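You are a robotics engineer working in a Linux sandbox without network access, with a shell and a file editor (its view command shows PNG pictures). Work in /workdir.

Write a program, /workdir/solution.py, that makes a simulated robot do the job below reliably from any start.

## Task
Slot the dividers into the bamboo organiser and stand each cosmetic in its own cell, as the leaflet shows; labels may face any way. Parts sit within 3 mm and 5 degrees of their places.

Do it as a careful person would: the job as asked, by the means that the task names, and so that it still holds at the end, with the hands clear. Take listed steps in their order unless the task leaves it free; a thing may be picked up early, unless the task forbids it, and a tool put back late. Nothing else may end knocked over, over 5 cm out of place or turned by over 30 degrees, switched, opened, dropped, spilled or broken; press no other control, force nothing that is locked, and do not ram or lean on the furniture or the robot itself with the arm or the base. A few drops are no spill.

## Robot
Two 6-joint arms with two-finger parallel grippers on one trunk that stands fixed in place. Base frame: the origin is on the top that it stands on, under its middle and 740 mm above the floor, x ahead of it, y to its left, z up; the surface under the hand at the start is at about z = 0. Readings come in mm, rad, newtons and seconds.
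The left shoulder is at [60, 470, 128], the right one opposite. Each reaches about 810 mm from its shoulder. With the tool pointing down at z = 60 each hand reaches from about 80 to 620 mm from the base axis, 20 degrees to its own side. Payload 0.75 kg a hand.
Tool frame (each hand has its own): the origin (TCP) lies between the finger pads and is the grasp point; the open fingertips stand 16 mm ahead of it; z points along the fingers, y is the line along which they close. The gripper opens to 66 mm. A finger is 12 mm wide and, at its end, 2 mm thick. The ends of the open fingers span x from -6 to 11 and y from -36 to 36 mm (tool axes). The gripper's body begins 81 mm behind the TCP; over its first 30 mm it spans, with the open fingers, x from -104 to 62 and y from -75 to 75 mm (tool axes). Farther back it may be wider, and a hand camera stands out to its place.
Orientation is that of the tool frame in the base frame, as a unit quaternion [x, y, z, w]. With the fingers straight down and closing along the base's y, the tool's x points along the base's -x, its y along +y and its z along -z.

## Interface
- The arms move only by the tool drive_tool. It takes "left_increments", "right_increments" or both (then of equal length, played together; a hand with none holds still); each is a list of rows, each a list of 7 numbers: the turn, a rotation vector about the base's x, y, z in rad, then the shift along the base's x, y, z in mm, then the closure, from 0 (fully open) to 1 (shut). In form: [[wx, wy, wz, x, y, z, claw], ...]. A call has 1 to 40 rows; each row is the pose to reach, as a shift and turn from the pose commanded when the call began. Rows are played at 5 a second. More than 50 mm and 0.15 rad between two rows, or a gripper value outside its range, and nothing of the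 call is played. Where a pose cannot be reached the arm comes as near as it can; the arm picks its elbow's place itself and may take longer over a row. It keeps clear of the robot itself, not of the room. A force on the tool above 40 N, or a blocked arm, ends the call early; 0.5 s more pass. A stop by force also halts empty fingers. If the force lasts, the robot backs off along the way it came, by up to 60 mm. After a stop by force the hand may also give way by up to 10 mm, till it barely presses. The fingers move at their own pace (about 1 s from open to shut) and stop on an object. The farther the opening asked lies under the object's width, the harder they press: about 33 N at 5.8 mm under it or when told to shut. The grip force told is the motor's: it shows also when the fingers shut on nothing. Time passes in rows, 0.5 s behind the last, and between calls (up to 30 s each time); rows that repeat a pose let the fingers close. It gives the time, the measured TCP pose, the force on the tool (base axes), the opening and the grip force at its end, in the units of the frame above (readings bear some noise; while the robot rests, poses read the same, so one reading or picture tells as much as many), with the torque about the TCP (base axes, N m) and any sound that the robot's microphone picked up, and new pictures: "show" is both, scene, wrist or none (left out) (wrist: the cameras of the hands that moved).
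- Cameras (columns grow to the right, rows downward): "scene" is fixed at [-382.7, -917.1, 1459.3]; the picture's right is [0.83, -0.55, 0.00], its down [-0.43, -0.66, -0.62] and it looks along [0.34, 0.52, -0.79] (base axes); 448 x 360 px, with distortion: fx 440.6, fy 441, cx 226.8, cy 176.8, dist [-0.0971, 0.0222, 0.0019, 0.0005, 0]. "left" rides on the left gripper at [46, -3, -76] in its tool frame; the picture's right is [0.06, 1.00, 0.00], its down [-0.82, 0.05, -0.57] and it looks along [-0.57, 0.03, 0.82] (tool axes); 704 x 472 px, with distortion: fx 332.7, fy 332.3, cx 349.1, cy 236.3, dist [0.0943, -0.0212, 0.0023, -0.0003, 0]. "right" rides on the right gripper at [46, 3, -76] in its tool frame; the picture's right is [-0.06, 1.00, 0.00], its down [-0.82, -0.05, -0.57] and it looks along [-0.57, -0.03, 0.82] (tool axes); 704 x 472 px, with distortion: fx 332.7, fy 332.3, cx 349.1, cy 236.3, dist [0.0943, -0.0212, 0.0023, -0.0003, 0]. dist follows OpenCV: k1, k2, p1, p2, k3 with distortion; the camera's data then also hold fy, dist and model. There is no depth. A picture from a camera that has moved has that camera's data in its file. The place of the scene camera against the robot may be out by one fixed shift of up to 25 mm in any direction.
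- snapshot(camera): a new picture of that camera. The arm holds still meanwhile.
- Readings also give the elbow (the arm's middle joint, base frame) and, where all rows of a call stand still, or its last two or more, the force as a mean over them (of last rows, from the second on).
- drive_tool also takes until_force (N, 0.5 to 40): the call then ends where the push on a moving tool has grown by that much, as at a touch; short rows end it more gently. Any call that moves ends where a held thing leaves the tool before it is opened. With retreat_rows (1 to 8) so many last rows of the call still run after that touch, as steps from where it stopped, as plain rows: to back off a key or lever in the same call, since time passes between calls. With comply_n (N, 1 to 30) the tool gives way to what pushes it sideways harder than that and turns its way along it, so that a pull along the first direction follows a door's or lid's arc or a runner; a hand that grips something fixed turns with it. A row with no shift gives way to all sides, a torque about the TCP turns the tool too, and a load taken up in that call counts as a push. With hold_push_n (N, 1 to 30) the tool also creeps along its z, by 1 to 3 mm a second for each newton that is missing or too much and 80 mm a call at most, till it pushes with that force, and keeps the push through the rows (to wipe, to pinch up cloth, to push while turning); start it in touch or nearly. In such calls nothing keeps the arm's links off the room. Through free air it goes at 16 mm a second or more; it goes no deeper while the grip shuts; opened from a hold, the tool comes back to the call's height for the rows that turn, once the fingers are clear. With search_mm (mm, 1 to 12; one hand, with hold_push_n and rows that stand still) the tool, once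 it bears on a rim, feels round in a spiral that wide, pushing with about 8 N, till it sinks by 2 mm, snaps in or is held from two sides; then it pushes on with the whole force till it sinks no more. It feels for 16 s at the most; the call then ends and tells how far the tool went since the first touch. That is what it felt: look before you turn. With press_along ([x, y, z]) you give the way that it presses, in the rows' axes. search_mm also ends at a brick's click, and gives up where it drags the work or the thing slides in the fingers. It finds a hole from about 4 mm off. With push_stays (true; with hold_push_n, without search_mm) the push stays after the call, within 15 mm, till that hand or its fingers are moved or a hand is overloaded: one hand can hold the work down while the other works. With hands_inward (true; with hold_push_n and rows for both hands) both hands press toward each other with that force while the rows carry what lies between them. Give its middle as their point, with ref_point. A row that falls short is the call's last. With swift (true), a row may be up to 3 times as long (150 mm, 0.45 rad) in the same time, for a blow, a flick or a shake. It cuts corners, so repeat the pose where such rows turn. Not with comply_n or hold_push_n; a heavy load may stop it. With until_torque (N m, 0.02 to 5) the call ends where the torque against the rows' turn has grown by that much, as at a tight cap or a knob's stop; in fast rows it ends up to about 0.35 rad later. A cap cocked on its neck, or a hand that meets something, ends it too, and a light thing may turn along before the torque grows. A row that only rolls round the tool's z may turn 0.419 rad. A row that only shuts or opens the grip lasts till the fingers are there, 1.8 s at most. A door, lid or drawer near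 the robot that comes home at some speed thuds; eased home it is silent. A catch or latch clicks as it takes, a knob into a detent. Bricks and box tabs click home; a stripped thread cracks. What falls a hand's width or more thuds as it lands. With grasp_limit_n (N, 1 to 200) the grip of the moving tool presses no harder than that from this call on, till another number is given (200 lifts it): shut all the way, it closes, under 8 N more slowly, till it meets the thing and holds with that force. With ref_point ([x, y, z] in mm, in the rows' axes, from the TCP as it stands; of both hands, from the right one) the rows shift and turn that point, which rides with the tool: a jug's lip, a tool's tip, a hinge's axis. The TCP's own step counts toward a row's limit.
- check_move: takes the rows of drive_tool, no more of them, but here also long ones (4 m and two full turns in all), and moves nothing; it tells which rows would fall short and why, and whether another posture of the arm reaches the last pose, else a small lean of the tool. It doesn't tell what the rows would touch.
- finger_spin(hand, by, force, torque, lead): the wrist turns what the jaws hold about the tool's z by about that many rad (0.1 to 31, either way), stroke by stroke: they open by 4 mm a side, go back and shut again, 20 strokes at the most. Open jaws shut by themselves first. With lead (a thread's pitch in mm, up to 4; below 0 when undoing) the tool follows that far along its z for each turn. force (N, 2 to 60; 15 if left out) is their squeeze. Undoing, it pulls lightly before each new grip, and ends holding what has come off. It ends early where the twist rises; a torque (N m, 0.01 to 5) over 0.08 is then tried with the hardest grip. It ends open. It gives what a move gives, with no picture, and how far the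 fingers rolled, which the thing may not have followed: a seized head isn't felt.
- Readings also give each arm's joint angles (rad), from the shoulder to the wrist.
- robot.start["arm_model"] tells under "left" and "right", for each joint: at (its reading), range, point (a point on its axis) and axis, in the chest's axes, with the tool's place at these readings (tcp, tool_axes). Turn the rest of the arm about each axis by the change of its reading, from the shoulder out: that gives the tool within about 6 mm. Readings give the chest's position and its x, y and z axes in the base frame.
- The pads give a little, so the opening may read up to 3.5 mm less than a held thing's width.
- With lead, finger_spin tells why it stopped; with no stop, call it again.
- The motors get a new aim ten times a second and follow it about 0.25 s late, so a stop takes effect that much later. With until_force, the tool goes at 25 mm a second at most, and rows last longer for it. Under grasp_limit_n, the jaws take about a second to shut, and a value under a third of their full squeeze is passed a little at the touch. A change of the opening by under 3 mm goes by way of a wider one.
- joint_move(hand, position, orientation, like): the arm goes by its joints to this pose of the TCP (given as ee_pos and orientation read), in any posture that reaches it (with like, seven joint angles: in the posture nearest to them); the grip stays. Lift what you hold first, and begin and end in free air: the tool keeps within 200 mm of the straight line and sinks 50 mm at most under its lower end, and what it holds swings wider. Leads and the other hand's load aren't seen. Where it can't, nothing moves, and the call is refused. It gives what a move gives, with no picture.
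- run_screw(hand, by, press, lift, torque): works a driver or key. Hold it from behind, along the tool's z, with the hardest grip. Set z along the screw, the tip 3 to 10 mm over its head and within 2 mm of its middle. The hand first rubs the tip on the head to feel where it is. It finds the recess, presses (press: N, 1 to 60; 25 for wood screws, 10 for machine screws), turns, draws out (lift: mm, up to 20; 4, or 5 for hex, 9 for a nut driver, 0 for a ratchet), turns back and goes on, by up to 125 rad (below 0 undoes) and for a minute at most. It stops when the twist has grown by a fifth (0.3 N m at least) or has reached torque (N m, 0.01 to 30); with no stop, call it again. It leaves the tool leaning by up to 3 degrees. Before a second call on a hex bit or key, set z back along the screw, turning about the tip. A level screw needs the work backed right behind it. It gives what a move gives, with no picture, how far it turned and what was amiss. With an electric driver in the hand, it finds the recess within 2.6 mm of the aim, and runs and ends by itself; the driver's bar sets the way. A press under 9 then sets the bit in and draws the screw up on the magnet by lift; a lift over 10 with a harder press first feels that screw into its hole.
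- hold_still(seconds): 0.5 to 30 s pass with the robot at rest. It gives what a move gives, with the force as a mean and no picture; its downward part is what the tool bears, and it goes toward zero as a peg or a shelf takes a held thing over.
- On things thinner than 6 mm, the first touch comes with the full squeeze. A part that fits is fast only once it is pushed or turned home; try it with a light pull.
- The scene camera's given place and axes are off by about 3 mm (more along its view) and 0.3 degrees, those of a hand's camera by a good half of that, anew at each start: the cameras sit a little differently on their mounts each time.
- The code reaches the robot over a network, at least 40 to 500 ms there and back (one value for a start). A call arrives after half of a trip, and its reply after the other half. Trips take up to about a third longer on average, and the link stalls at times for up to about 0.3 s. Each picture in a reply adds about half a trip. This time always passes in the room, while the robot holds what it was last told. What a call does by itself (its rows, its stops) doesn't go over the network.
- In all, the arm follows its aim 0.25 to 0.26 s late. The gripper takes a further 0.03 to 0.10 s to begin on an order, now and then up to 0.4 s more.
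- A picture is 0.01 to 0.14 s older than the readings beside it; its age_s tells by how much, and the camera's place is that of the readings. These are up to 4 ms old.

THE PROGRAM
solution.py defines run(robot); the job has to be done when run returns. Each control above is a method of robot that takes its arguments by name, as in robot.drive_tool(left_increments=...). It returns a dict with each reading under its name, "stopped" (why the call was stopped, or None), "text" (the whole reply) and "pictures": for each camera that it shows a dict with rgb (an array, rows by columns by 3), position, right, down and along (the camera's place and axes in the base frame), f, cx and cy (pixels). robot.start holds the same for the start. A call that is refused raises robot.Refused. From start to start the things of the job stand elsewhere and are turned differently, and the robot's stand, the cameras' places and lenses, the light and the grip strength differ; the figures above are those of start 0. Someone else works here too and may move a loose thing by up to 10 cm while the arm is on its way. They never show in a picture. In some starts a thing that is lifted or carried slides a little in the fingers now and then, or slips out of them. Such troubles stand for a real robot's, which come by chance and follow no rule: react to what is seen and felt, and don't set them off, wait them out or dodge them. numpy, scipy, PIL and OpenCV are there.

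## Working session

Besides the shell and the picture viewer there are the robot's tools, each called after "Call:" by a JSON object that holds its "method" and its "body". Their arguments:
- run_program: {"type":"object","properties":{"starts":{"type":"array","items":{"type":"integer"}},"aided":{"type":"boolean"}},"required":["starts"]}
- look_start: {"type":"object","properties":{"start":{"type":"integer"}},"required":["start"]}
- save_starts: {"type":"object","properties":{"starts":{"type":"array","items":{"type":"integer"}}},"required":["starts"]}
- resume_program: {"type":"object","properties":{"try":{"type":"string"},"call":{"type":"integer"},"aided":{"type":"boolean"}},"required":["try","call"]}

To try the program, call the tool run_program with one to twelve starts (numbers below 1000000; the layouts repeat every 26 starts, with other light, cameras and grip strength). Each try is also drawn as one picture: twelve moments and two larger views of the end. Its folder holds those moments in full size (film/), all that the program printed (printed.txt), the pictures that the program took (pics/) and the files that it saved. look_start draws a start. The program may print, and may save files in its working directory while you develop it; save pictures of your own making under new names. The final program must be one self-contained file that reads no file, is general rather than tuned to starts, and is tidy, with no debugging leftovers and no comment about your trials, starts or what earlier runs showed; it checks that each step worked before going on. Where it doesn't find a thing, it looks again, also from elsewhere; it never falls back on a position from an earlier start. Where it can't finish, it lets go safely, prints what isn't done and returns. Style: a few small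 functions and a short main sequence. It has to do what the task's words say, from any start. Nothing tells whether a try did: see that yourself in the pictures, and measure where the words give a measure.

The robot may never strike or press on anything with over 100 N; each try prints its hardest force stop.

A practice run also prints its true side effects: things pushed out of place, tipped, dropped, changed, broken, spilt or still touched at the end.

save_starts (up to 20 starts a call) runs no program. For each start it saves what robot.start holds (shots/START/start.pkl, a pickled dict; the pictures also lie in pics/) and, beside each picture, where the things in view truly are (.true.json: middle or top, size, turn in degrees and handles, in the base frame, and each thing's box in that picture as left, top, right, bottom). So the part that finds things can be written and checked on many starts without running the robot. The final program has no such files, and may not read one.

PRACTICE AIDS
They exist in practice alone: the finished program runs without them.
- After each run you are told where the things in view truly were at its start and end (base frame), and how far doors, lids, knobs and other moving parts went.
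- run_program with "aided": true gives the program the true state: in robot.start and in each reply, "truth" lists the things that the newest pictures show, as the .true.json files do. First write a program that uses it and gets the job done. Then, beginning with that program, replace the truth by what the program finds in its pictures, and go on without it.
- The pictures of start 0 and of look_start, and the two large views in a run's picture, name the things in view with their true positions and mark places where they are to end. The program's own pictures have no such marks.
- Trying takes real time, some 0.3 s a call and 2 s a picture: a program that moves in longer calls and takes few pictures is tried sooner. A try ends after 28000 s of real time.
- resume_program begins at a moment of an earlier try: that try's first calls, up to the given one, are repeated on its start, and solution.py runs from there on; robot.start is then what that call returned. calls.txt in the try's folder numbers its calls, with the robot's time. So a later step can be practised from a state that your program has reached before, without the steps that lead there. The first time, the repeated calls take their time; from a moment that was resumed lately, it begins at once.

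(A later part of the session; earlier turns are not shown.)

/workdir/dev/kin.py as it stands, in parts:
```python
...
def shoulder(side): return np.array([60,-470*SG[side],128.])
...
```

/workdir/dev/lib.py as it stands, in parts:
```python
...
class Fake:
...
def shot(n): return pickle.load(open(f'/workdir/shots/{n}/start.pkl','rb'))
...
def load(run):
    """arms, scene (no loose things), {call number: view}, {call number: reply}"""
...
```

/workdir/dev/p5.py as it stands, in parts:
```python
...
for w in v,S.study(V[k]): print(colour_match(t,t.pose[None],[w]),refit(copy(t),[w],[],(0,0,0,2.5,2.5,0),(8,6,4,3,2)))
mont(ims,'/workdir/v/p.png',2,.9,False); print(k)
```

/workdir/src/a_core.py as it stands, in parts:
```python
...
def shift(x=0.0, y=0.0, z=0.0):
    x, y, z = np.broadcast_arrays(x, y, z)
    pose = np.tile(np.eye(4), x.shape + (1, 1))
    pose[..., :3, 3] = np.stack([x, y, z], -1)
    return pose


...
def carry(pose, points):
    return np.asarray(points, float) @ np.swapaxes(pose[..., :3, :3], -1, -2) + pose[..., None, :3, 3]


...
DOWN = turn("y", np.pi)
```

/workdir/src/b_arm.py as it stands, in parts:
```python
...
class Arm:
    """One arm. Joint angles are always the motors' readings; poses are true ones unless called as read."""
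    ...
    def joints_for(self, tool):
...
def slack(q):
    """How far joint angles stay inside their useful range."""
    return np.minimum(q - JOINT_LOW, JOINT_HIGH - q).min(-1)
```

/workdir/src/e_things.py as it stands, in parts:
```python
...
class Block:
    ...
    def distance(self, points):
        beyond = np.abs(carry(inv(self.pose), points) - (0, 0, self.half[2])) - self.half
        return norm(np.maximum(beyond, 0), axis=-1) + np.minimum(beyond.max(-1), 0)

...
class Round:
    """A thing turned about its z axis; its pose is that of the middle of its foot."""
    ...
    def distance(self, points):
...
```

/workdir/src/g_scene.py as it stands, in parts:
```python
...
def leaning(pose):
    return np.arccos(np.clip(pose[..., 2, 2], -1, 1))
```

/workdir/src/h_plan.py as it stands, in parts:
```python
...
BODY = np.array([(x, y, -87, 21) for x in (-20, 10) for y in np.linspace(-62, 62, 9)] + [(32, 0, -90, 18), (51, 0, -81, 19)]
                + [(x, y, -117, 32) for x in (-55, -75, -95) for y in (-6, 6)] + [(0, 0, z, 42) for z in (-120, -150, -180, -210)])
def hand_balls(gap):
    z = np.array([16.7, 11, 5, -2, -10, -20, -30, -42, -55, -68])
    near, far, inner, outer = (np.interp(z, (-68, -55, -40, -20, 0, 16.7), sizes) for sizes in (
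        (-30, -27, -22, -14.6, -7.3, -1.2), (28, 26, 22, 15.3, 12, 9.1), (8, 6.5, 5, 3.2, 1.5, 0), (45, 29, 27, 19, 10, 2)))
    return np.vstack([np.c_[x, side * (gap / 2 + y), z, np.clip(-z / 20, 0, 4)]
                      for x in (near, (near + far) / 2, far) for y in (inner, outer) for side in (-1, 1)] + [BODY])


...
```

Call:
{"method": "run_program", "body": {"starts": [0]}}

```text
start 0: the program ran to its end; ended at 25 s after 260 calls; force stops 0; side effects: none; picture: runs/019_start0/film.png
truly, at the start (base frame, mm): long divider middle [203.0, 263.0, 26.0], turned -90.0 degrees; long divider middle [257.0, 263.0, 26.0], turned -90.0 degrees; short divider middle [311.0, 263.0, 26.0], turned -90.0 degrees; short divider middle [365.0, 263.0, 26.0], turned -90.0 degrees; short divider middle [419.0, 263.0, 26.0], turned -90.0 degrees; primer bottle middle [329.0, -229.0, 58.0], turned 86.0 degrees; face mist middle [216.0, -402.0, 54.0], turned 23.0 degrees; lip gloss middle [347.0, -297.0, 57.0], turned -90.0 degrees; kabuki brush middle [116.0, -39.0, 46.0], turned -19.0 degrees; red lipstick middle [108.0, -104.0, 38.0], turned 119.0 degrees; pink lipstick middle [157.0, 74.0, 38.0], turned 67.0 degrees; orange lipstick middle [188.0, 123.0, 46.0], turned -39.0 degrees; blush stick middle [247.0, -174.0, 43.0], turned -34.0 degrees; blue nail varnish middle [97.0, -261.0, 14.0], turned -93.0 degrees; green nail varnish middle [432.0, -302.0, 45.0], turned 120.0 degrees; yellow nail varnish middle [333.0, -151.0, 45.0], turned 14.0 degrees
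truly, at the end (base frame, mm): long divider middle [203.0, 263.0, 26.0], turned -90.0 degrees; long divider middle [257.0, 263.0, 26.0], turned -90.0 degrees; short divider middle [311.0, 263.0, 26.0], turned -90.0 degrees; short divider middle [365.0, 263.0, 26.0], turned -90.0 degrees; short divider middle [419.0, 263.0, 26.0], turned -90.0 degrees; primer bottle middle [329.0, -229.0, 58.0], turned 86.0 degrees; face mist middle [216.0, -402.0, 54.0], turned 23.0 degrees; lip gloss middle [347.0, -297.0, 57.0], turned -90.0 degrees; kabuki brush middle [116.0, -39.0, 46.0], turned -19.0 degrees; red lipstick middle [108.0, -104.0, 38.0], turned 119.0 degrees; pink lipstick middle [157.0, 74.0, 38.0], turned 67.0 degrees; orange lipstick middle [188.0, 123.0, 46.0], turned -39.0 degrees; blush stick middle [247.0, -174.0, 43.0], turned -34.0 degrees; blue nail varnish middle [97.0, -261.0, 14.0], turned -93.0 degrees; green nail varnish middle [432.0, -302.0, 45.0], turned 120.0 degrees; yellow nail varnish middle [333.0, -151.0, 45.0], turned 14.0 degrees
right hand would fall short: row 1, 2, 3, 4, 5, 6, 7, 8, 9, 10, 11, 12, 13, 14, 15, 16, 17, 18, 19, 20, 21, 22, 23, 24 (row 1: joint 6 at its end (1 is at the shoulder); short by 124.0 mm and 1.1 rad; no clear posture reaches the last pose from here)
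calls 260 pics 0 cpu 1 real 100
```

```bash
cd /workdir/dev; cat > q3.py <<'E'
from lib import *
import re,collections
out=pickle.load(open('/workdir/runs/019_start0/probe.pkl','rb')); A=Arm(Fake(shot(0)),'right')
C=collections.Counter(); D=[]
for poses,t in out:
    m=re.search(r'\(row (\d+): ([^;]*);',t)
    C[(m[2],int(m[1])>1) if m else t[:60]]+=1
    if m and int(m[1])>1 and 'body' in m[2]: D.append((poses[int(m[1])-2],poses[int(m[1])-1]))
for k,v in C.most_common(): print(v,k)
D=np.array(D); pickle.dump(D,open('body.pkl','wb'))
q=A.joints_for(D[:,0]); sh=A.shoulder[:3,3]
T=np.c_[np.hypot(*(D[:,0,:2,3]-sh[:2]).T),D[:,0,2,3],q[:,1:],np.degrees(leaning(D[:,0]@DOWN))]
print(T[np.argsort(T[:,1])][::3])
E
python q3.py
```

```text
159 ("the arm would meet the robot's body", True)
73 every row is in reach
24 ('joint 6 at its end (1 is at the shoulder)', False)
4 ("the arm can't take that pose from this posture", True)
[[148.    10.17  -0.14   2.6    0.06   0.98   2.39  17.2 ]
 [148.    12.3   -0.36   2.74   0.     0.8   -0.31   2.52]
 [124.    14.94   0.05   2.5    0.     1.22  -0.26  36.02]
 [124.    17.82   0.03   2.5    0.     1.23  -0.02  35.53]
 [140.    21.     0.27   2.32   0.05   1.45   2.03  51.12]
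 [172.    22.92  -0.39   2.72   0.03   0.75   1.46   3.65]
 [164.    24.69  -0.2    2.57   0.     1.     1.4   13.01]
 [172.    25.9   -0.29   2.64   0.2    0.89  -1.71  10.03]
 [164.    27.84  -0.18   2.54   0.05   1.04  -1.89  15.15]
 [156.    30.46   0.07   2.38  -0.     1.32   0.9   35.59]
 [148.    31.78   0.25   2.3   -0.16   1.49   2.65  52.09]
 [132.    32.63  -0.49   2.75  -0.2    0.96   0.22  10.34]
 [156.    38.27  -0.19   2.53   0.14   1.13  -1.39  20.02]
 [164.    41.52  -0.59   2.78  -0.     0.77  -0.38  10.62]
 [140.    43.85  -0.16   2.53  -0.22   1.24  -0.08  28.42]
 [156.    48.46  -0.45   2.66   0.2    1.     2.23  10.44]
 [164.    51.12  -0.47   2.68   0.31   0.97  -2.11  14.62]
 [188.    53.04  -0.25   2.7    0.79   1.09  -0.26  40.93]
 [148.    55.12   0.12   2.3    0.     1.53  -0.72  46.35]
 [156.    57.11  -0.23   2.5    0.2    1.23   0.95  22.8 ]
 [156.    59.63  -0.9    2.87  -0.     0.77  -0.38  22.95]
 [140.    61.87  -0.33   2.55   0.14   1.24  -0.97  19.19]
 [148.    64.04  -0.48   2.61   0.     1.11  -2.21   5.76]
 [164.    65.48  -0.57   2.69   0.36   1.01  -1.51  17.71]
 [124.    68.41  -0.56   2.65   0.     1.2    0.04   7.89]
 [140.    69.76   0.05   2.32   0.02   1.57   0.28  46.04]
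 [172.    71.08  -0.89   2.85  -0.14   0.72   0.88  27.3 ]
 [156.    73.15  -0.33   2.56  -0.41   1.27  -0.08  29.36]
 [132.    74.18  -0.41   2.55  -0.     1.29   0.13  16.06]
 [140.    75.15  -0.01   2.34  -0.     1.55   0.31  42.38]
 [140.    76.8   -0.29   2.48   0.14   1.36   0.46  24.33]
 [108.    80.14  -0.31   2.6    0.35   1.46  -1.66  39.42]
 [116.    82.2   -0.37   2.52   0.05   1.41  -0.98  24.4 ]
 [156.    84.34  -0.86   2.75  -0.     0.95  -2.08  17.14]
 [132.    89.18  -0.63   2.66   0.41   1.3    1.36  24.35]
 [108.    91.12  -0.06   2.39  -0.     1.66   1.28  48.94]
 [108.    93.75  -0.46   2.53  -0.     1.45  -0.87  22.  ]
 [140.    95.73  -1.09   2.8    0.17   1.03   0.4   24.68]
 [108.   101.24  -0.31   2.46  -0.     1.57   0.14  32.97]
 [132.   101.86  -0.97   2.71   0.     1.14  -2.2   14.59]
 [100.   104.    -0.09   2.4    0.     1.72   0.38  50.91]
 [124.   108.18  -0.88   2.73   0.51   1.41  -0.8   29.39]
 [100.   110.86  -1.1    2.71   0.07   1.33   0.69  12.02]
 [ 92.   113.94  -1.24   2.73   0.     1.36  -2.31  16.55]
 [116.   115.86  -1.26   2.78   0.38   1.32   0.42  27.75]
 [ 84.   116.96  -0.89   2.63  -0.2    1.53   0.63  13.68]
 [ 92.   118.32  -0.6    2.53   0.12   1.58   0.86  22.17]
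 [100.   119.88  -1.24   2.72  -0.     1.33   1.73  19.12]
 [100.   121.49  -0.72   2.55   0.13   1.51  -1.87  13.73]
 [100.   123.35  -1.22   2.71  -0.     1.34  -1.26  18.47]
 [100.   125.93  -1.25   2.71  -0.     1.34  -1.22  20.09]
 [ 92.   127.71  -1.24   2.69   0.16   1.42  -1.27  18.08]
 [ 84.   143.63  -1.32   2.66  -0.27   1.55  -0.68  21.39]]
```

```bash
cd /workdir/dev; cat > q4.py <<'E'
from lib import *
import re
from scipy.optimize import minimize
out=pickle.load(open('/workdir/runs/019_start0/probe.pkl','rb')); A=Arm(Fake(shot(0)),'right'); D=pickle.load(open('body.pkl','rb'))
OK=np.array([p[k] for p,t in out if 'every row' in t for k in range(12,24)]); OK=OK[slack(A.joints_for(OK))>0]
base=shift(60,-470)
for name,T in (('present',Round('s',base,[(0,12,105,105,None),(12,180,68,68,None)])),):
    for part,B in (('all',hand_balls(33)),('fingers',hand_balls(33)[:120]),('body',BODY)):
        f=lambda P:(T.distance(carry(P,B[:,:3]))-B[:,3]).min(-1)
        print(name,part,'last ok',np.percentile(f(D[:,0]),[0,10,50,90,100]),'first bad',np.percentile(f(D[:,1]),[0,10,50,90,100]),'ok',np.percentile(f(OK),[0,1,10]))
# capsule on the hand against a capsule on the base
def seg(P,p):
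    z=np.linspace(p[0],p[1],12); pts=carry(inv(base)@P,np.c_[0*z+p[3],0*z,z]); 
    return np.hypot(np.hypot(pts[...,0],pts[...,1]),np.maximum(pts[...,2]-p[2],0)).min(-1)
def cost(p):
    a,b=seg(D[:,0],p),seg(D[:,1],p); r=np.median(np.r_[a,b])
    return np.mean(np.abs((a+b)/2-r))
r=minimize(cost,[-150,0,80,0],method='Nelder-Mead'); print(r.x,r.fun); a,b=seg(D[:,0],r.x),seg(D[:,1],r.x); print(np.percentile(a,[0,10,50,90,100]),np.percentile(b,[0,10,50,90,100]),np.percentile(seg(OK,r.x),[0,1,10]))
for top in 60,80,100,120:
  for R in 68,:
    T=Round('s',base,[(0,top,R,R,None)]); B=hand_balls(33); f=lambda P:(T.distance(carry(P,B[:,:3]))-B[:,3]).min(-1)
    print(top,R,'last ok',np.percentile(f(D[:,0]),[0,10,50,90,100]),'first bad',np.percentile(f(D[:,1]),[0,10,50,90,100]),'ok',np.percentile(f(OK),[0,1,10]))
E
python q4.py
```

```text
present all last ok [-38.23 -26.94  11.78  38.15  59.71] first bad [-40.77 -30.56   4.54  32.29  54.49] ok [-29.13 -23.78 -11.43]
present fingers last ok [-38.23 -23.82  20.49  43.6   59.71] first bad [-40.77 -27.29  13.48  36.6   54.49] ok [-29.13 -23.78 -11.43]
present body last ok [-37.31 -19.75  17.16  61.8   93.04] first bad [-37.31 -23.42  10.22  53.92  85.25] ok [ 7.45  9.76 20.21]
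[-124.41   -0.05  -18.47    1.46] 12.620872165693532
[127.58 151.96 170.19 191.22 216.5 ] [119.89 145.1  163.24 184.62 209.45] [156.95 165.36 180.16]
60 68 last ok [19.57 36.33 49.64 61.68 78.07] first bad [14.08 30.86 44.95 54.21 77.62] ok [37.81 46.74 61.09]
80 68 last ok [14.7  20.81 39.27 56.83 63.62] first bad [ 6.81 16.45 33.37 48.87 57.62] ok [18.48 28.12 42.65]
100 68 last ok [ 2.8   8.78 28.8  54.46 63.27] first bad [-1.74  5.72 21.48 46.46 55.63] ok [ 2.48 11.99 24.95]
120 68 last ok [-7.66 -1.14 20.34 54.02 63.25] first bad [-13.79  -5.72  14.01  46.07  55.25] ok [-9.26 -2.62 10.35]
```

```bash
cd /workdir/dev; cat > q5.py <<'E'
from lib import *
import re
from scipy.optimize import minimize
out=pickle.load(open('/workdir/runs/019_start0/probe.pkl','rb')); A=Arm(Fake(shot(0)),'right'); D=pickle.load(open('body.pkl','rb'))
OK=np.array([p[k] for p,t in out if 'every row' in t for k in range(12,24)]); OK=OK[slack(A.joints_for(OK))>0]
M=D[:,0].copy(); M[:,:3,3]=(D[:,0,:3,3]+D[:,1,:3,3])/2
base=shift(60,-470); B=hand_balls(33)
P=carry(inv(base)@M,B[:,:3]); r=np.hypot(P[...,0],P[...,1])-B[:,3]
im=np.full((800,1500,3),255,np.uint8)
for X,col in ((carry(inv(base)@OK,B[:,:3]),(200,200,200)),(carry(inv(base)@D[:,0],B[:,:3]),(120,120,120))):
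  for p in X:
    for b,x in zip(B,p):
        cv2.circle(im,(int(3*np.hypot(*x[:2])),int(780-3*x[2])),max(1,int(3*b[3])),col if b[3]<5 else (230,200,170),1)
T=Round('s',base,[(0,70,68,68,None)]); c=T.distance(carry(M,B[:,:3]))-B[:,3]; k=c.argmin(1)
for p,j,cc in zip(P,k,c.min(1)):
    x=p[j]; cv2.circle(im,(int(3*np.hypot(*x[:2])),int(780-3*x[2])),4,(0,0,255) if j<120 else (255,0,0),-1)
    if x[2]<90: cv2.circle(im,(int(900+3*x[0]),int(700-3*x[1])),4,(0,int(np.clip(3*x[2],0,255)),255) if j<120 else (255,0,0),-1)
for v in range(0,260,20): cv2.putText(im,str(v),(3*v,795),0,.4,(0,0,0)); cv2.putText(im,str(v),(0,780-3*v),0,.4,(0,0,0)); cv2.circle(im,(900,700),3*v,(220,220,220))
cv2.imwrite('/workdir/v/p.png',im)
E
python q5.py
```

```text
(no output)
```

View /workdir/v/p.png

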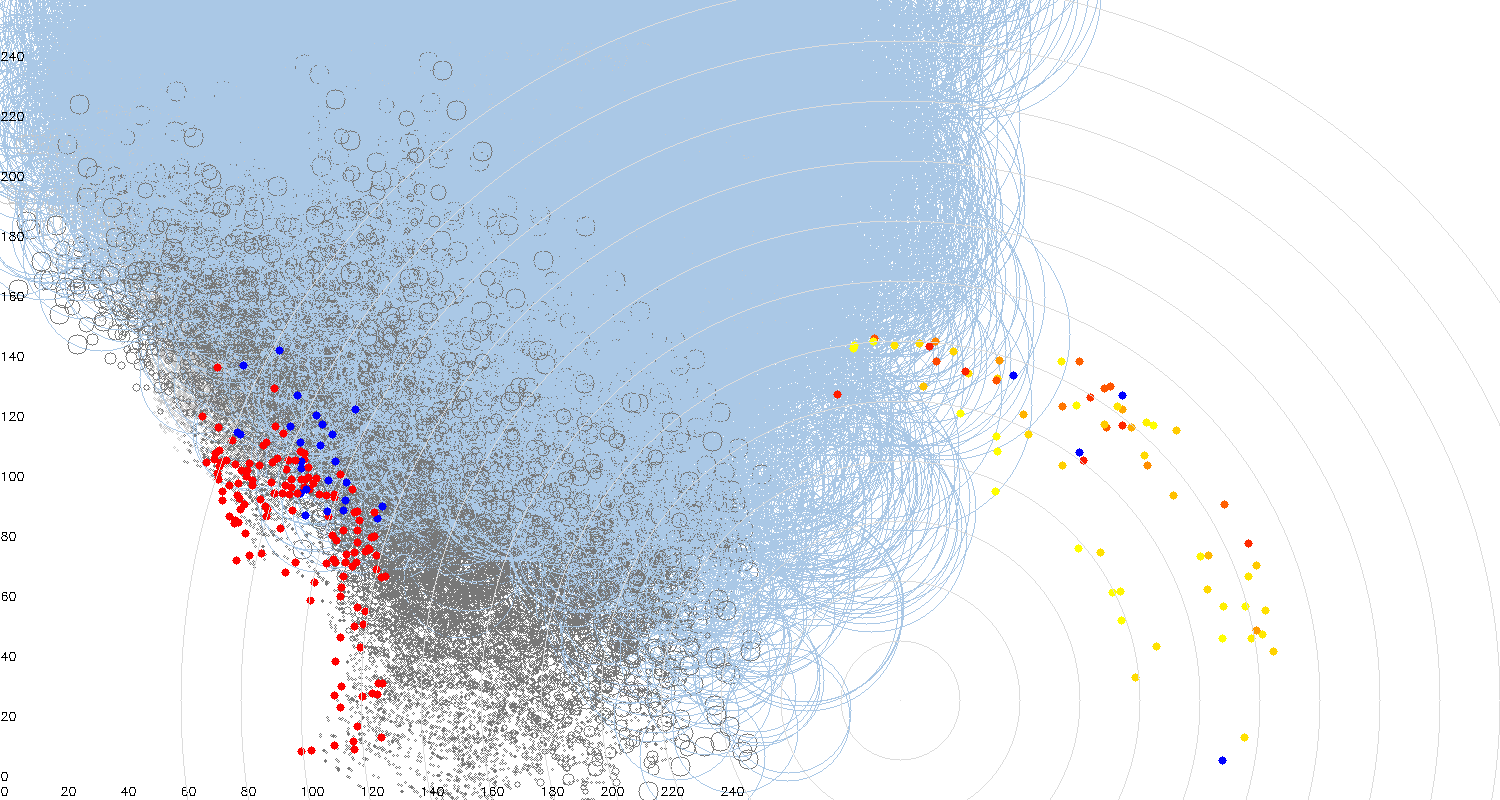

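```bash
cd /workdir && ls && ls src dev runs && wc -l src/*.py
```

```text
dev
pics
runs
shots
solution.py
src
start0
v
dev:
base_explore.py
body.pkl
build.py
calib.pkl
colours.pkl
cover.py
crop.py
edge.py
edges.pkl
ends.py
fits.pkl
geo.py
kin.py
lib.py
m_div.py
m_obs.py
m_probe.py
m_survey.py
mont.py
p1.py
p2.py
p3.py
p4.py
p5.py
pics.py
plot.py
q1.py
q2.py
q3.py
q4.py
q5.py
reg.py
smoke.py
t1.py
t10.py
t11.py
t12.py
t13.py
t14.py
t15.py
t16.py
t17.py
t18.py
t19.py
t2.py
t20.py
t21.py
t22.py
t23.py
t24.py
t25.py
t3.py
t4.py
t5.py
t6.py
t7.py
t8.py
t9.py
u1.py
u10.py
u11.py
u2.py
u3.py
u4.py
u5.py
u6.py
u7.py
u8.py
u9.py
w1.py
w2.py
w3.py
w4.py
w5.py
world0.pkl
world1.pkl
world10.pkl
world11.pkl
world14.pkl
world15.pkl
world17.pkl
world19.pkl
world2.pkl
world20.pkl
world21.pkl
world23.pkl
world4.pkl
world6.pkl
wrap.py
x1.py
x2.py
x3.py
x4.py
x5.py
x6.py
y1.py
y2.py
y3.py
y4.py
y5.py
y6.py
y7.py

runs:
002_start1
004_start0
005_start0
005_start12
006_start12
007_start0
007_start17
008_start0
008_start17
009_start1
009_start10
009_start11
009_start14
009_start15
009_start19
009_start2
009_start20
009_start21
009_start23
009_start4
009_start6
010_start0
010_start2
011_start0
012_start0
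012_start3
012_start5
013_start0
013_start3
013_start5
014_start0
014_start3
015_start0
015_start3
015_start5
015_start7
016_start0
016_start14
016_start15
016_start17
016_start2
016_start5
017_start0
017_start14
017_start17
017_start2
017_start3
017_start5
018_start26
018_start27
018_start30
018_start32
018_start34
018_start36
018_start37
018_start38
018_start45
018_start46
018_start47
018_start49
019_start0

src:
a_core.py
b_arm.py
c_vision.py
d_kit.py
e_things.py
f_colour.py
g_scene.py
h_plan.py
i_handle.py
z_main.py
   77 src/a_core.py
  140 src/b_arm.py
  138 src/c_vision.py
   70 src/d_kit.py
  137 src/e_things.py
  110 src/f_colour.py
  179 src/g_scene.py
  192 src/h_plan.py
  191 src/i_handle.py
   88 src/z_main.py
 1322 total
```

```bash
cd /workdir && cat src/a_core.py src/b_arm.py src/c_vision.py
```

```text
"""Build the make-up organiser as its leaflet shows: dividers first, then the cosmetics row by row.

Lengths are in mm. A pose is a 4 x 4 matrix in the base frame; most helpers take stacks of them.
"""
from collections import namedtuple
from copy import copy
from itertools import islice, product

import cv2
import numpy as np
from numpy.linalg import inv, norm
from scipy.optimize import least_squares
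from scipy.spatial.transform import Rotation


class Trouble(Exception):
    """A step did not work out."""


# ---------------------------------------------------------------- poses

def shift(x=0.0, y=0.0, z=0.0):
    x, y, z = np.broadcast_arrays(x, y, z)
    pose = np.tile(np.eye(4), x.shape + (1, 1))
    pose[..., :3, 3] = np.stack([x, y, z], -1)
    return pose


def turn(axis, angle):
    i, j = {"x": (1, 2), "y": (2, 0), "z": (0, 1)}[axis]
    pose = np.tile(np.eye(4), np.shape(angle) + (1, 1))
    pose[..., i, i] = pose[..., j, j] = np.cos(angle)
    pose[..., j, i], pose[..., i, j] = np.sin(angle), -np.sin(angle)
    return pose


def flat(x, y, yaw, z=0.0):
    return shift(x, y, z) @ turn("z", yaw)


def twist(step):
    """The pose of a rotation vector followed by a shift."""
    step = np.asarray(step, float)
    pose = shift(*np.moveaxis(step[..., 3:], -1, 0))
    pose[..., :3, :3] = Rotation.from_rotvec(step[..., :3].reshape(-1, 3)).as_matrix().reshape(step.shape[:-1] + (3, 3))
    return pose


def step_between(start, end):
    """Rotation vector and shift, in base axes, that lead from one pose to another."""
    rotation = Rotation.from_matrix(end[:3, :3] @ start[:3, :3].T).as_rotvec()
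    return np.r_[rotation, end[:3, 3] - start[:3, 3]]


def stepped(pose, step):
    moved = twist(step)
    moved[:3, :3], moved[:3, 3] = moved[:3, :3] @ pose[:3, :3], pose[:3, 3] + step[3:]
    return moved


def carry(pose, points):
    return np.asarray(points, float) @ np.swapaxes(pose[..., :3, :3], -1, -2) + pose[..., None, :3, 3]


def rings(*radii, count):
    """The origin, then points in circles around it."""
    angles = np.linspace(0, 2 * np.pi, count, endpoint=False)
    return np.vstack([(0, 0), *(radius * np.c_[np.cos(angles), np.sin(angles)] for radius in radii)])


def unit(vectors):
    return vectors / (norm(vectors, axis=-1, keepdims=True) + 1e-12)


deg = np.radians
DOWN = turn("y", np.pi)

# ---------------------------------------------------------------- arms

UPPER_ARM, FOREARM, HAND, OPENING = shift(59.55, 0, 300), 300.0, 199.7, 66.0
JOINT_LOW = np.array([-2.95, -1.7, 0.36, -2.0, 0.35, -2.95])
JOINT_HIGH = np.array([2.95, 1.17, 2.95, 2.0, 2.13, 2.95])
FRICTION = np.array([0.0052, 0.0128, 0.0075, 0.002, 0.002, 0.0055])
LEVER = np.array([200.0, 200.0, 200.0, 1.0, 1.0, 1.0])
# How far an arm may differ from its readings: joint offsets, then the seats of its base, its hand and its camera.
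ARM_DOUBT = np.r_[0.015, 0.007, 0.005, 0.04, 0.03, 0.04, 0.005, 0.005, 1e-4, 2, 2, 3,
                  0.002, 0.002, 1e-4, 0.8, 0.8, 1.2, 0.003, 0.003, 0.003, 1.5, 1.5, 2.5]


class Arm:
    """One arm. Joint angles are always the motors' readings; poses are true ones unless called as read."""

    def __init__(self, robot, side):
        self.robot, self.side, self.sign = robot, side, 1 if side == "right" else -1
        self.shoulder, self.error, self.closure = shift(60, -470 * self.sign, 128), np.zeros(24), 0.0
        self.read(robot.start)
        self.mount = inv(self.as_read(self.q)) @ camera_pose(robot.start["pictures"][side])
        self.aim = self.as_read(self.q - self.sag(self.q))

    def links(self, q, error=None):
        """Poses of the elbow, the wrist and the tool."""
        error = self.error if error is None else error
        q, sign, base = np.moveaxis(q + error[..., :6], -1, 0), self.sign, self.shoulder @ twist(error[..., 6:12])
        elbow = base @ turn("z", sign * q[0]) @ turn("y", q[1]) @ UPPER_ARM @ turn("y", q[2])
        wrist = elbow @ shift(z=FOREARM) @ turn("z", sign * q[3]) @ turn("y", q[4])
        return elbow, wrist, wrist @ turn("z", sign * q[5]) @ shift(z=HAND) @ twist(error[..., 12:18])

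    def tool_at(self, q):
        return self.links(q)[2]

    def as_read(self, q):
        return self.links(q, np.zeros(24))[2]

    @property
    def tool(self):
        return self.tool_at(self.q)

    def is_at(self, tool):
        return norm(step_between(tool, self.tool) * LEVER) < 30

    def joints_for(self, tool):
        tool = inv(self.shoulder @ twist(self.error[6:12])) @ tool @ inv(twist(self.error[12:18]))
        x, y, z = np.moveaxis(tool[..., :3, 3] - HAND * tool[..., :3, 2], -1, 0)
        upper, crank = norm(UPPER_ARM[:3, 3]), np.arctan2(UPPER_ARM[0, 3], UPPER_ARM[2, 3])
        bend = np.arccos(np.clip((x * x + y * y + z * z - upper ** 2 - FOREARM ** 2) / (2 * upper * FOREARM), -1, 1))
        waist = np.arctan2(y, x)
        lean = np.arctan2(np.hypot(x, y), z) - np.arctan2(FOREARM * np.sin(bend), upper + FOREARM * np.cos(bend))
        rest = turn("y", -lean - bend) @ turn("z", -waist) @ tool
        return np.stack([self.sign * waist, lean - crank, bend + crank,
                         self.sign * np.arctan2(rest[..., 1, 2], rest[..., 0, 2]),
                         np.arccos(np.clip(rest[..., 2, 2], -1, 1)),
                         self.sign * np.arctan2(rest[..., 2, 1], -rest[..., 2, 0])], -1) - self.error[:6]

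    def sag(self, q):
        """How far the soft joints give under the arm's own weight."""
        outward = [np.cos(q[0]), self.sign * np.sin(q[0]), 0]
        elbow, wrist, tool = ((link - self.shoulder)[:3, 3] @ outward for link in self.links(q, np.zeros(24)))
        outer = 0.45 * (elbow + wrist) + 0.5 * wrist + 0.4 * tool
        return np.array([0, 2.7e-5 * (0.4 * elbow + outer), 1.9e-5 * (outer - 1.8 * elbow), 0, 0, 0])

    def read(self, reply):
        tool = shift(*reply[self.side + "_ee_pos"])
        tool[:3, :3] = Rotation.from_quat(reply[self.side + "_orientation"]).as_matrix()
        self.q = np.delete(reply[self.side + "_joint angles"], 2)
        self.refine(tool)
        self.gap, self.force = reply[self.side + "_finger_gap"], np.array(reply[self.side + "_force"])

    def refine(self, tool):
        """Correct the coarse joint angles by the finer reading of the tool's pose."""
        here = self.as_read(self.q)
        slopes = np.array([step_between(here, near) for near in self.as_read(self.q + 1e-4 * np.eye(6))]) * LEVER / 1e-4
        self.q = self.q + np.linalg.solve(slopes @ slopes.T + 1e4 * np.eye(6), slopes @ (step_between(here, tool) * LEVER))

    def look(self):
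        picture = self.robot.snapshot(camera=self.side)["pictures"][self.side]
        self.refine(camera_pose(picture) @ inv(self.mount))
        return View(self, picture)

    def send(self, aims, closure, **options):
        """Play commanded poses; raises Trouble if the robot ends the call early."""
        steps = [(a, step_between(a, b)) for a, b in zip([self.aim, *aims], aims)]
        counts = [int(max(norm(step[:3]) / 0.14, norm(step[3:]) / 45)) + 1 for _, step in steps]
        aims = [stepped(a, step * k / count) for (a, step), count in zip(steps, counts) for k in range(1, count + 1)]
        for first in range(0, len(aims), 40):
            part = aims[first:first + 40]
            rows = [[*map(float, step_between(self.aim, aim)), float(closure)] for aim in part]
            reply = self.robot.drive_tool(**{self.side + "_increments": rows}, **options)
            self.read(reply)
            self.aim, self.closure = part[-1], closure
            if reply["stopped"] or "out of reach" in reply["text"]:
                self.aim = self.as_read(self.q - self.sag(self.q))
                raise Trouble(f"the {self.side} arm stopped short ({reply['stopped'] or 'out of reach'})")

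    def follow(self, path, pace=30.0, learn=0.5):
        """Go through joint angles at pace mm a row, pushing through the joints' friction and then easing off.

        The share learn of the miss at the end is put down to an error in the commanded pose.
        """
        corners = np.vstack([self.q, path])
        fine = np.vstack([corners[:1], *(np.linspace(a, b, 11)[1:] for a, b in zip(corners, corners[1:]))])
        travel = norm(np.diff(self.tool_at(fine)[:, :3, 3], axis=0), axis=1)
        length = np.r_[0, np.cumsum(np.maximum(travel, 270 * norm(np.diff(fine, axis=0), axis=1)) + 1e-9)]
        stops = np.linspace(0, length[-1], int(length[-1] / pace) + 2)
        way = np.stack([np.interp(stops, length, angles) for angles in fine.T], 1)
        goals = list(zip(way[1:], FRICTION * np.clip(np.diff(way, axis=0) / 0.001, -1, 1)))
        goals += [goals[-1]] * 2 + [(way[-1], 0)]
        self.send([self.as_read(q - self.sag(q) + push) for q, push in goals], self.closure)
        miss = step_between(self.as_read(way[-1]), self.as_read(self.q))
        self.aim = stepped(self.aim, learn * miss * min(1, 4 / norm(miss * LEVER)))

    def glide(self, goal, pace=15.0, learn=0.5):
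        """Go straight to a tool pose."""
        step = step_between(self.tool, goal)
        count = int(norm(step * LEVER) / 15) + 1
        self.follow(self.joints_for(np.array([stepped(self.tool, step * k / count) for k in range(1, count + 1)])), pace, learn)

    def settle(self, goal, within, tip=np.eye(4), depth=1.8):
        """Bring the tip of what the hand holds to where the goal has it. The wrist, which sticks least, does the fine work."""
        for _ in range(7):
            miss = step_between(self.tool @ tip, goal @ tip)
            if abs(miss[5]) > depth or norm(miss[3:5]) > 3.5 or norm(miss[:3]) > 0.03:
                self.glide(goal)
            elif norm(miss[3:5]) > within:
                weights, turns = np.array([25, 25, 80, 1, 1, 0.3]), np.eye(6)[3:]
                slopes = np.array([step_between(self.tool @ tip, near @ tip) for near in self.tool_at(self.q + 1e-4 * turns)]) / 1e-4
                self.follow([self.q + np.linalg.lstsq((slopes * weights).T, miss * weights, rcond=None)[0] @ turns])
            else:
                return

    def set_gap(self, gap, **options):
        """Open or shut the fingers without moving the hand."""
        self.send([self.aim] * 2, np.clip(1 - gap / OPENING, 0, 1), **options)


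def slack(q):
    """How far joint angles stay inside their useful range."""
    return np.minimum(q - JOINT_LOW, JOINT_HIGH - q).min(-1)
# ---------------------------------------------------------------- pictures

# A finger as its camera sees it, in the tool's frame with y counted from the pad.
FINGER = np.array([(-25.7, 6.8, -50.5), (-1.2, 0, 16.6), (9.1, 0, 16.8), (12.3, 11.1, -2.8),
                   (15.5, 22, -22), (32.5, 60, -53.5), (0, 60, -90), (-33, 9, -70)])


def camera_pose(picture):
    pose = shift(*picture["position"])
    pose[:3, :3] = Rotation.from_matrix(np.transpose([picture[axis] for axis in ("right", "down", "along")])).as_matrix()
    return pose


class View:
    """A picture from a hand's camera, with the arm's state when it was taken."""

    def __init__(self, arm, picture):
        self.arm, self.q, self.gap = arm, arm.q, arm.gap
        self.mount = inv(arm.as_read(arm.q)) @ camera_pose(picture)
        self.rgb, self.dist = np.asarray(picture["rgb"], np.float32), picture["dist"]
        self.focus, self.centre = np.array([picture["f"], picture["fy"]]), np.array([picture["cx"], picture["cy"]])
        self.align()

    def align(self):
        """Place the camera, and mask the fingers, by what is known of the arm."""
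        self.camera, self.tool = self.camera_for(self.arm.error), self.arm.tool_at(self.q)
        self.free = np.ones(self.rgb.shape[:2], np.uint8)
        for finger in self.fingers():
            rim = np.linspace(finger, np.roll(finger, -1, 0), 8, axis=1).reshape(-1, 3)
            cv2.fillPoly(self.free, [self.project(carry(self.tool, rim)).astype(np.int32)], 0)
        self.free = cv2.erode(self.free, np.ones((9, 9)), borderType=cv2.BORDER_CONSTANT, borderValue=0)

    def fingers(self):
        return [(FINGER + (0, self.gap / 2, 0)) * (1, side, 1) for side in (-1, 1)]

    def camera_for(self, error):
        return self.arm.links(self.q, error)[2] @ self.mount @ twist(error[..., 18:])

    def pixels(self, points):
        """Project points of the camera's frame; those far outside its view land far outside the picture."""
        depth = np.maximum(points[..., 2], 0.6 * np.hypot(points[..., 0], points[..., 1]) + 1e-3)
        x, y = points[..., 0] / depth, points[..., 1] / depth
        (k1, k2, p1, p2), r = self.dist[:4], x * x + y * y
        gain = 1 + k1 * r + k2 * r * r + 2 * (p1 * y + p2 * x)
        return np.stack([x * gain + p2 * r, y * gain + p1 * r], -1) * self.focus + self.centre

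    def project(self, points):
        return self.pixels(carry(inv(self.camera), points))

    def shows(self, points):
        """Which points of the camera's frame are in the picture and clear of the fingers."""
        return sample(self.free, self.pixels(points)) > 0

    def covers(self, place):
        """Whether the picture shows anything close above a place."""
        return self.shows(carry(inv(self.camera), place + np.mgrid[-20:21:40, -20:21:40, 0:61:30].reshape(3, -1).T)).any()


def sample(image, pixels):
    """Interpolated values of an image at any array of pixels; zero outside it."""
    count = pixels.size // 2
    grid = np.zeros((count // 1024 + 1, 1024, 2), np.float32)
    grid.reshape(-1, 2)[:count] = pixels.reshape(-1, 2)
    values = cv2.remap(image, grid, None, cv2.INTER_LINEAR)
    return values.reshape(-1, *image.shape[2:])[:count].reshape(pixels.shape[:-1] + image.shape[2:])


# ---------------------------------------------------------------- fitting outlines
# An outline is a list of marks; a mark is three points: on the edge, a little along it, a little inside.

def edge(start, end, inward, step=5.0):
    start, end = np.array(start, float), np.array(end, float)
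    count = int(norm(end - start) / step) + 1
    points = start + (end - start) * ((np.arange(count) + 0.5) / count)[:, None]
    return np.stack([points, points + 0.1 * unit(end - start), points + 0.1 * np.array(inward)], 1)


def rectangle(half_x, half_y, z, sense=1, step=5.0):
    return np.vstack([edge((k * half_x, -half_y, z), (k * half_x, half_y, z), (-k * sense, 0, 0), step) for k in (-1, 1)]
                     + [edge((-half_x, k * half_y, z), (half_x, k * half_y, z), (0, -k * sense, 0), step) for k in (-1, 1)])


def placed(pose, outline):
    return carry(pose, outline.reshape(-1, 3)).reshape(pose.shape[:-2] + outline.shape)


def woodiness(colours):
    return colours @ np.array([1.0, 0.0, -0.5], np.float32)


def any_change(colours):
    return norm(colours, axis=-1) * 0.7


def find_edges(view, marks, reach, contrast):
    """For each mark: its normal, how far along that the nearest edge lies, how strong this is, and the mark's relative length."""
    at, ahead, inside = np.moveaxis(view.pixels(marks), 1, 0)
    along, length = unit(ahead - at), norm(ahead - at, axis=1)
    normal = along[:, ::-1] * [-1, 1]
    normal *= np.sign(((inside - at) * normal).sum(1))[:, None]
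    steps = np.arange(-reach - 1, reach + 1.1, 0.5)
    strip = at[:, None, None] + steps[:, None, None] * normal[:, None, None] + np.arange(-2, 3)[:, None] * along[:, None, None]
    profile = sample(view.rgb, strip).mean(2)
    rise, steps = contrast(profile[:, 4:] - profile[:, :-4]), steps[2:-2]
    peak = np.argmax(rise * np.exp(-0.5 * (steps / reach) ** 2), 1)
    inner = np.clip(peak, 1, len(steps) - 2)
    before, top, after = (rise[np.arange(len(at)), inner + k] for k in (-1, 0, 1))
    miss = steps[inner] + 0.25 * np.clip((before - after) / np.minimum(before - 2 * top + after, -1e-6), -2, 2)
    return normal, miss, np.clip((top - 5) / 20, 0, 1) * (peak == inner), length * len(length) / (length.sum() + 1e-9)


def fit_edges(sights, prior, spread, reaches, contrast, start=None):
    """Fit parameters to the edges in pictures, looking ever nearer. Returns them, their doubt and the share of edges met.

    A sight is (view, outline, used, shows): outline maps stacks of the used parameters to marks in the
    camera's frame, and shows tells which of their points can be seen.
    """
    spread = np.asarray(spread, float)
    state = np.zeros(len(prior)) if start is None else (start - prior) / spread
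    for reach in reaches:
        parts = []
        for view, outline, used, shows in sights:
            marks = outline((prior + state * spread)[used] + np.eye(len(used) + 1, len(used), -1) * 1e-3 * spread[used])
            marks = marks[:, shows(marks[0, :, 0])]
            normal, *found = find_edges(view, marks[0], reach, contrast)
            at, slope = view.pixels(marks[:, :, 0]), np.zeros((len(normal), len(prior)))
            slope[:, used] = ((at[1:] - at[0]) * normal).sum(-1).T * 1e3
            parts.append((slope, *found))
        slope, miss, strength, length = map(np.concatenate, zip(*parts))
        step, noise = np.zeros(len(prior)), 0.25 * reach + 0.3
        for width in (2, 1.4, 1, 1):
            trust = strength * length / (1 + ((miss - slope @ step) / (width * noise)) ** 2) ** 2 / noise ** 2
            firmness = slope.T @ (slope * trust[:, None]) + np.eye(len(prior))
            step = np.linalg.solve(firmness, slope.T @ (trust * miss) - state)
        state = state + step
    met = length * (strength > 0.15) * (np.abs(miss - slope @ step) < 1.2)
    shares = [part.sum() / (len(part) + 5) for part in np.split(met, np.cumsum([len(part[0]) for part in parts])[:-1])]
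    return prior + state * spread, np.sqrt(np.diag(inv(firmness))) * spread, np.array(shares)
```

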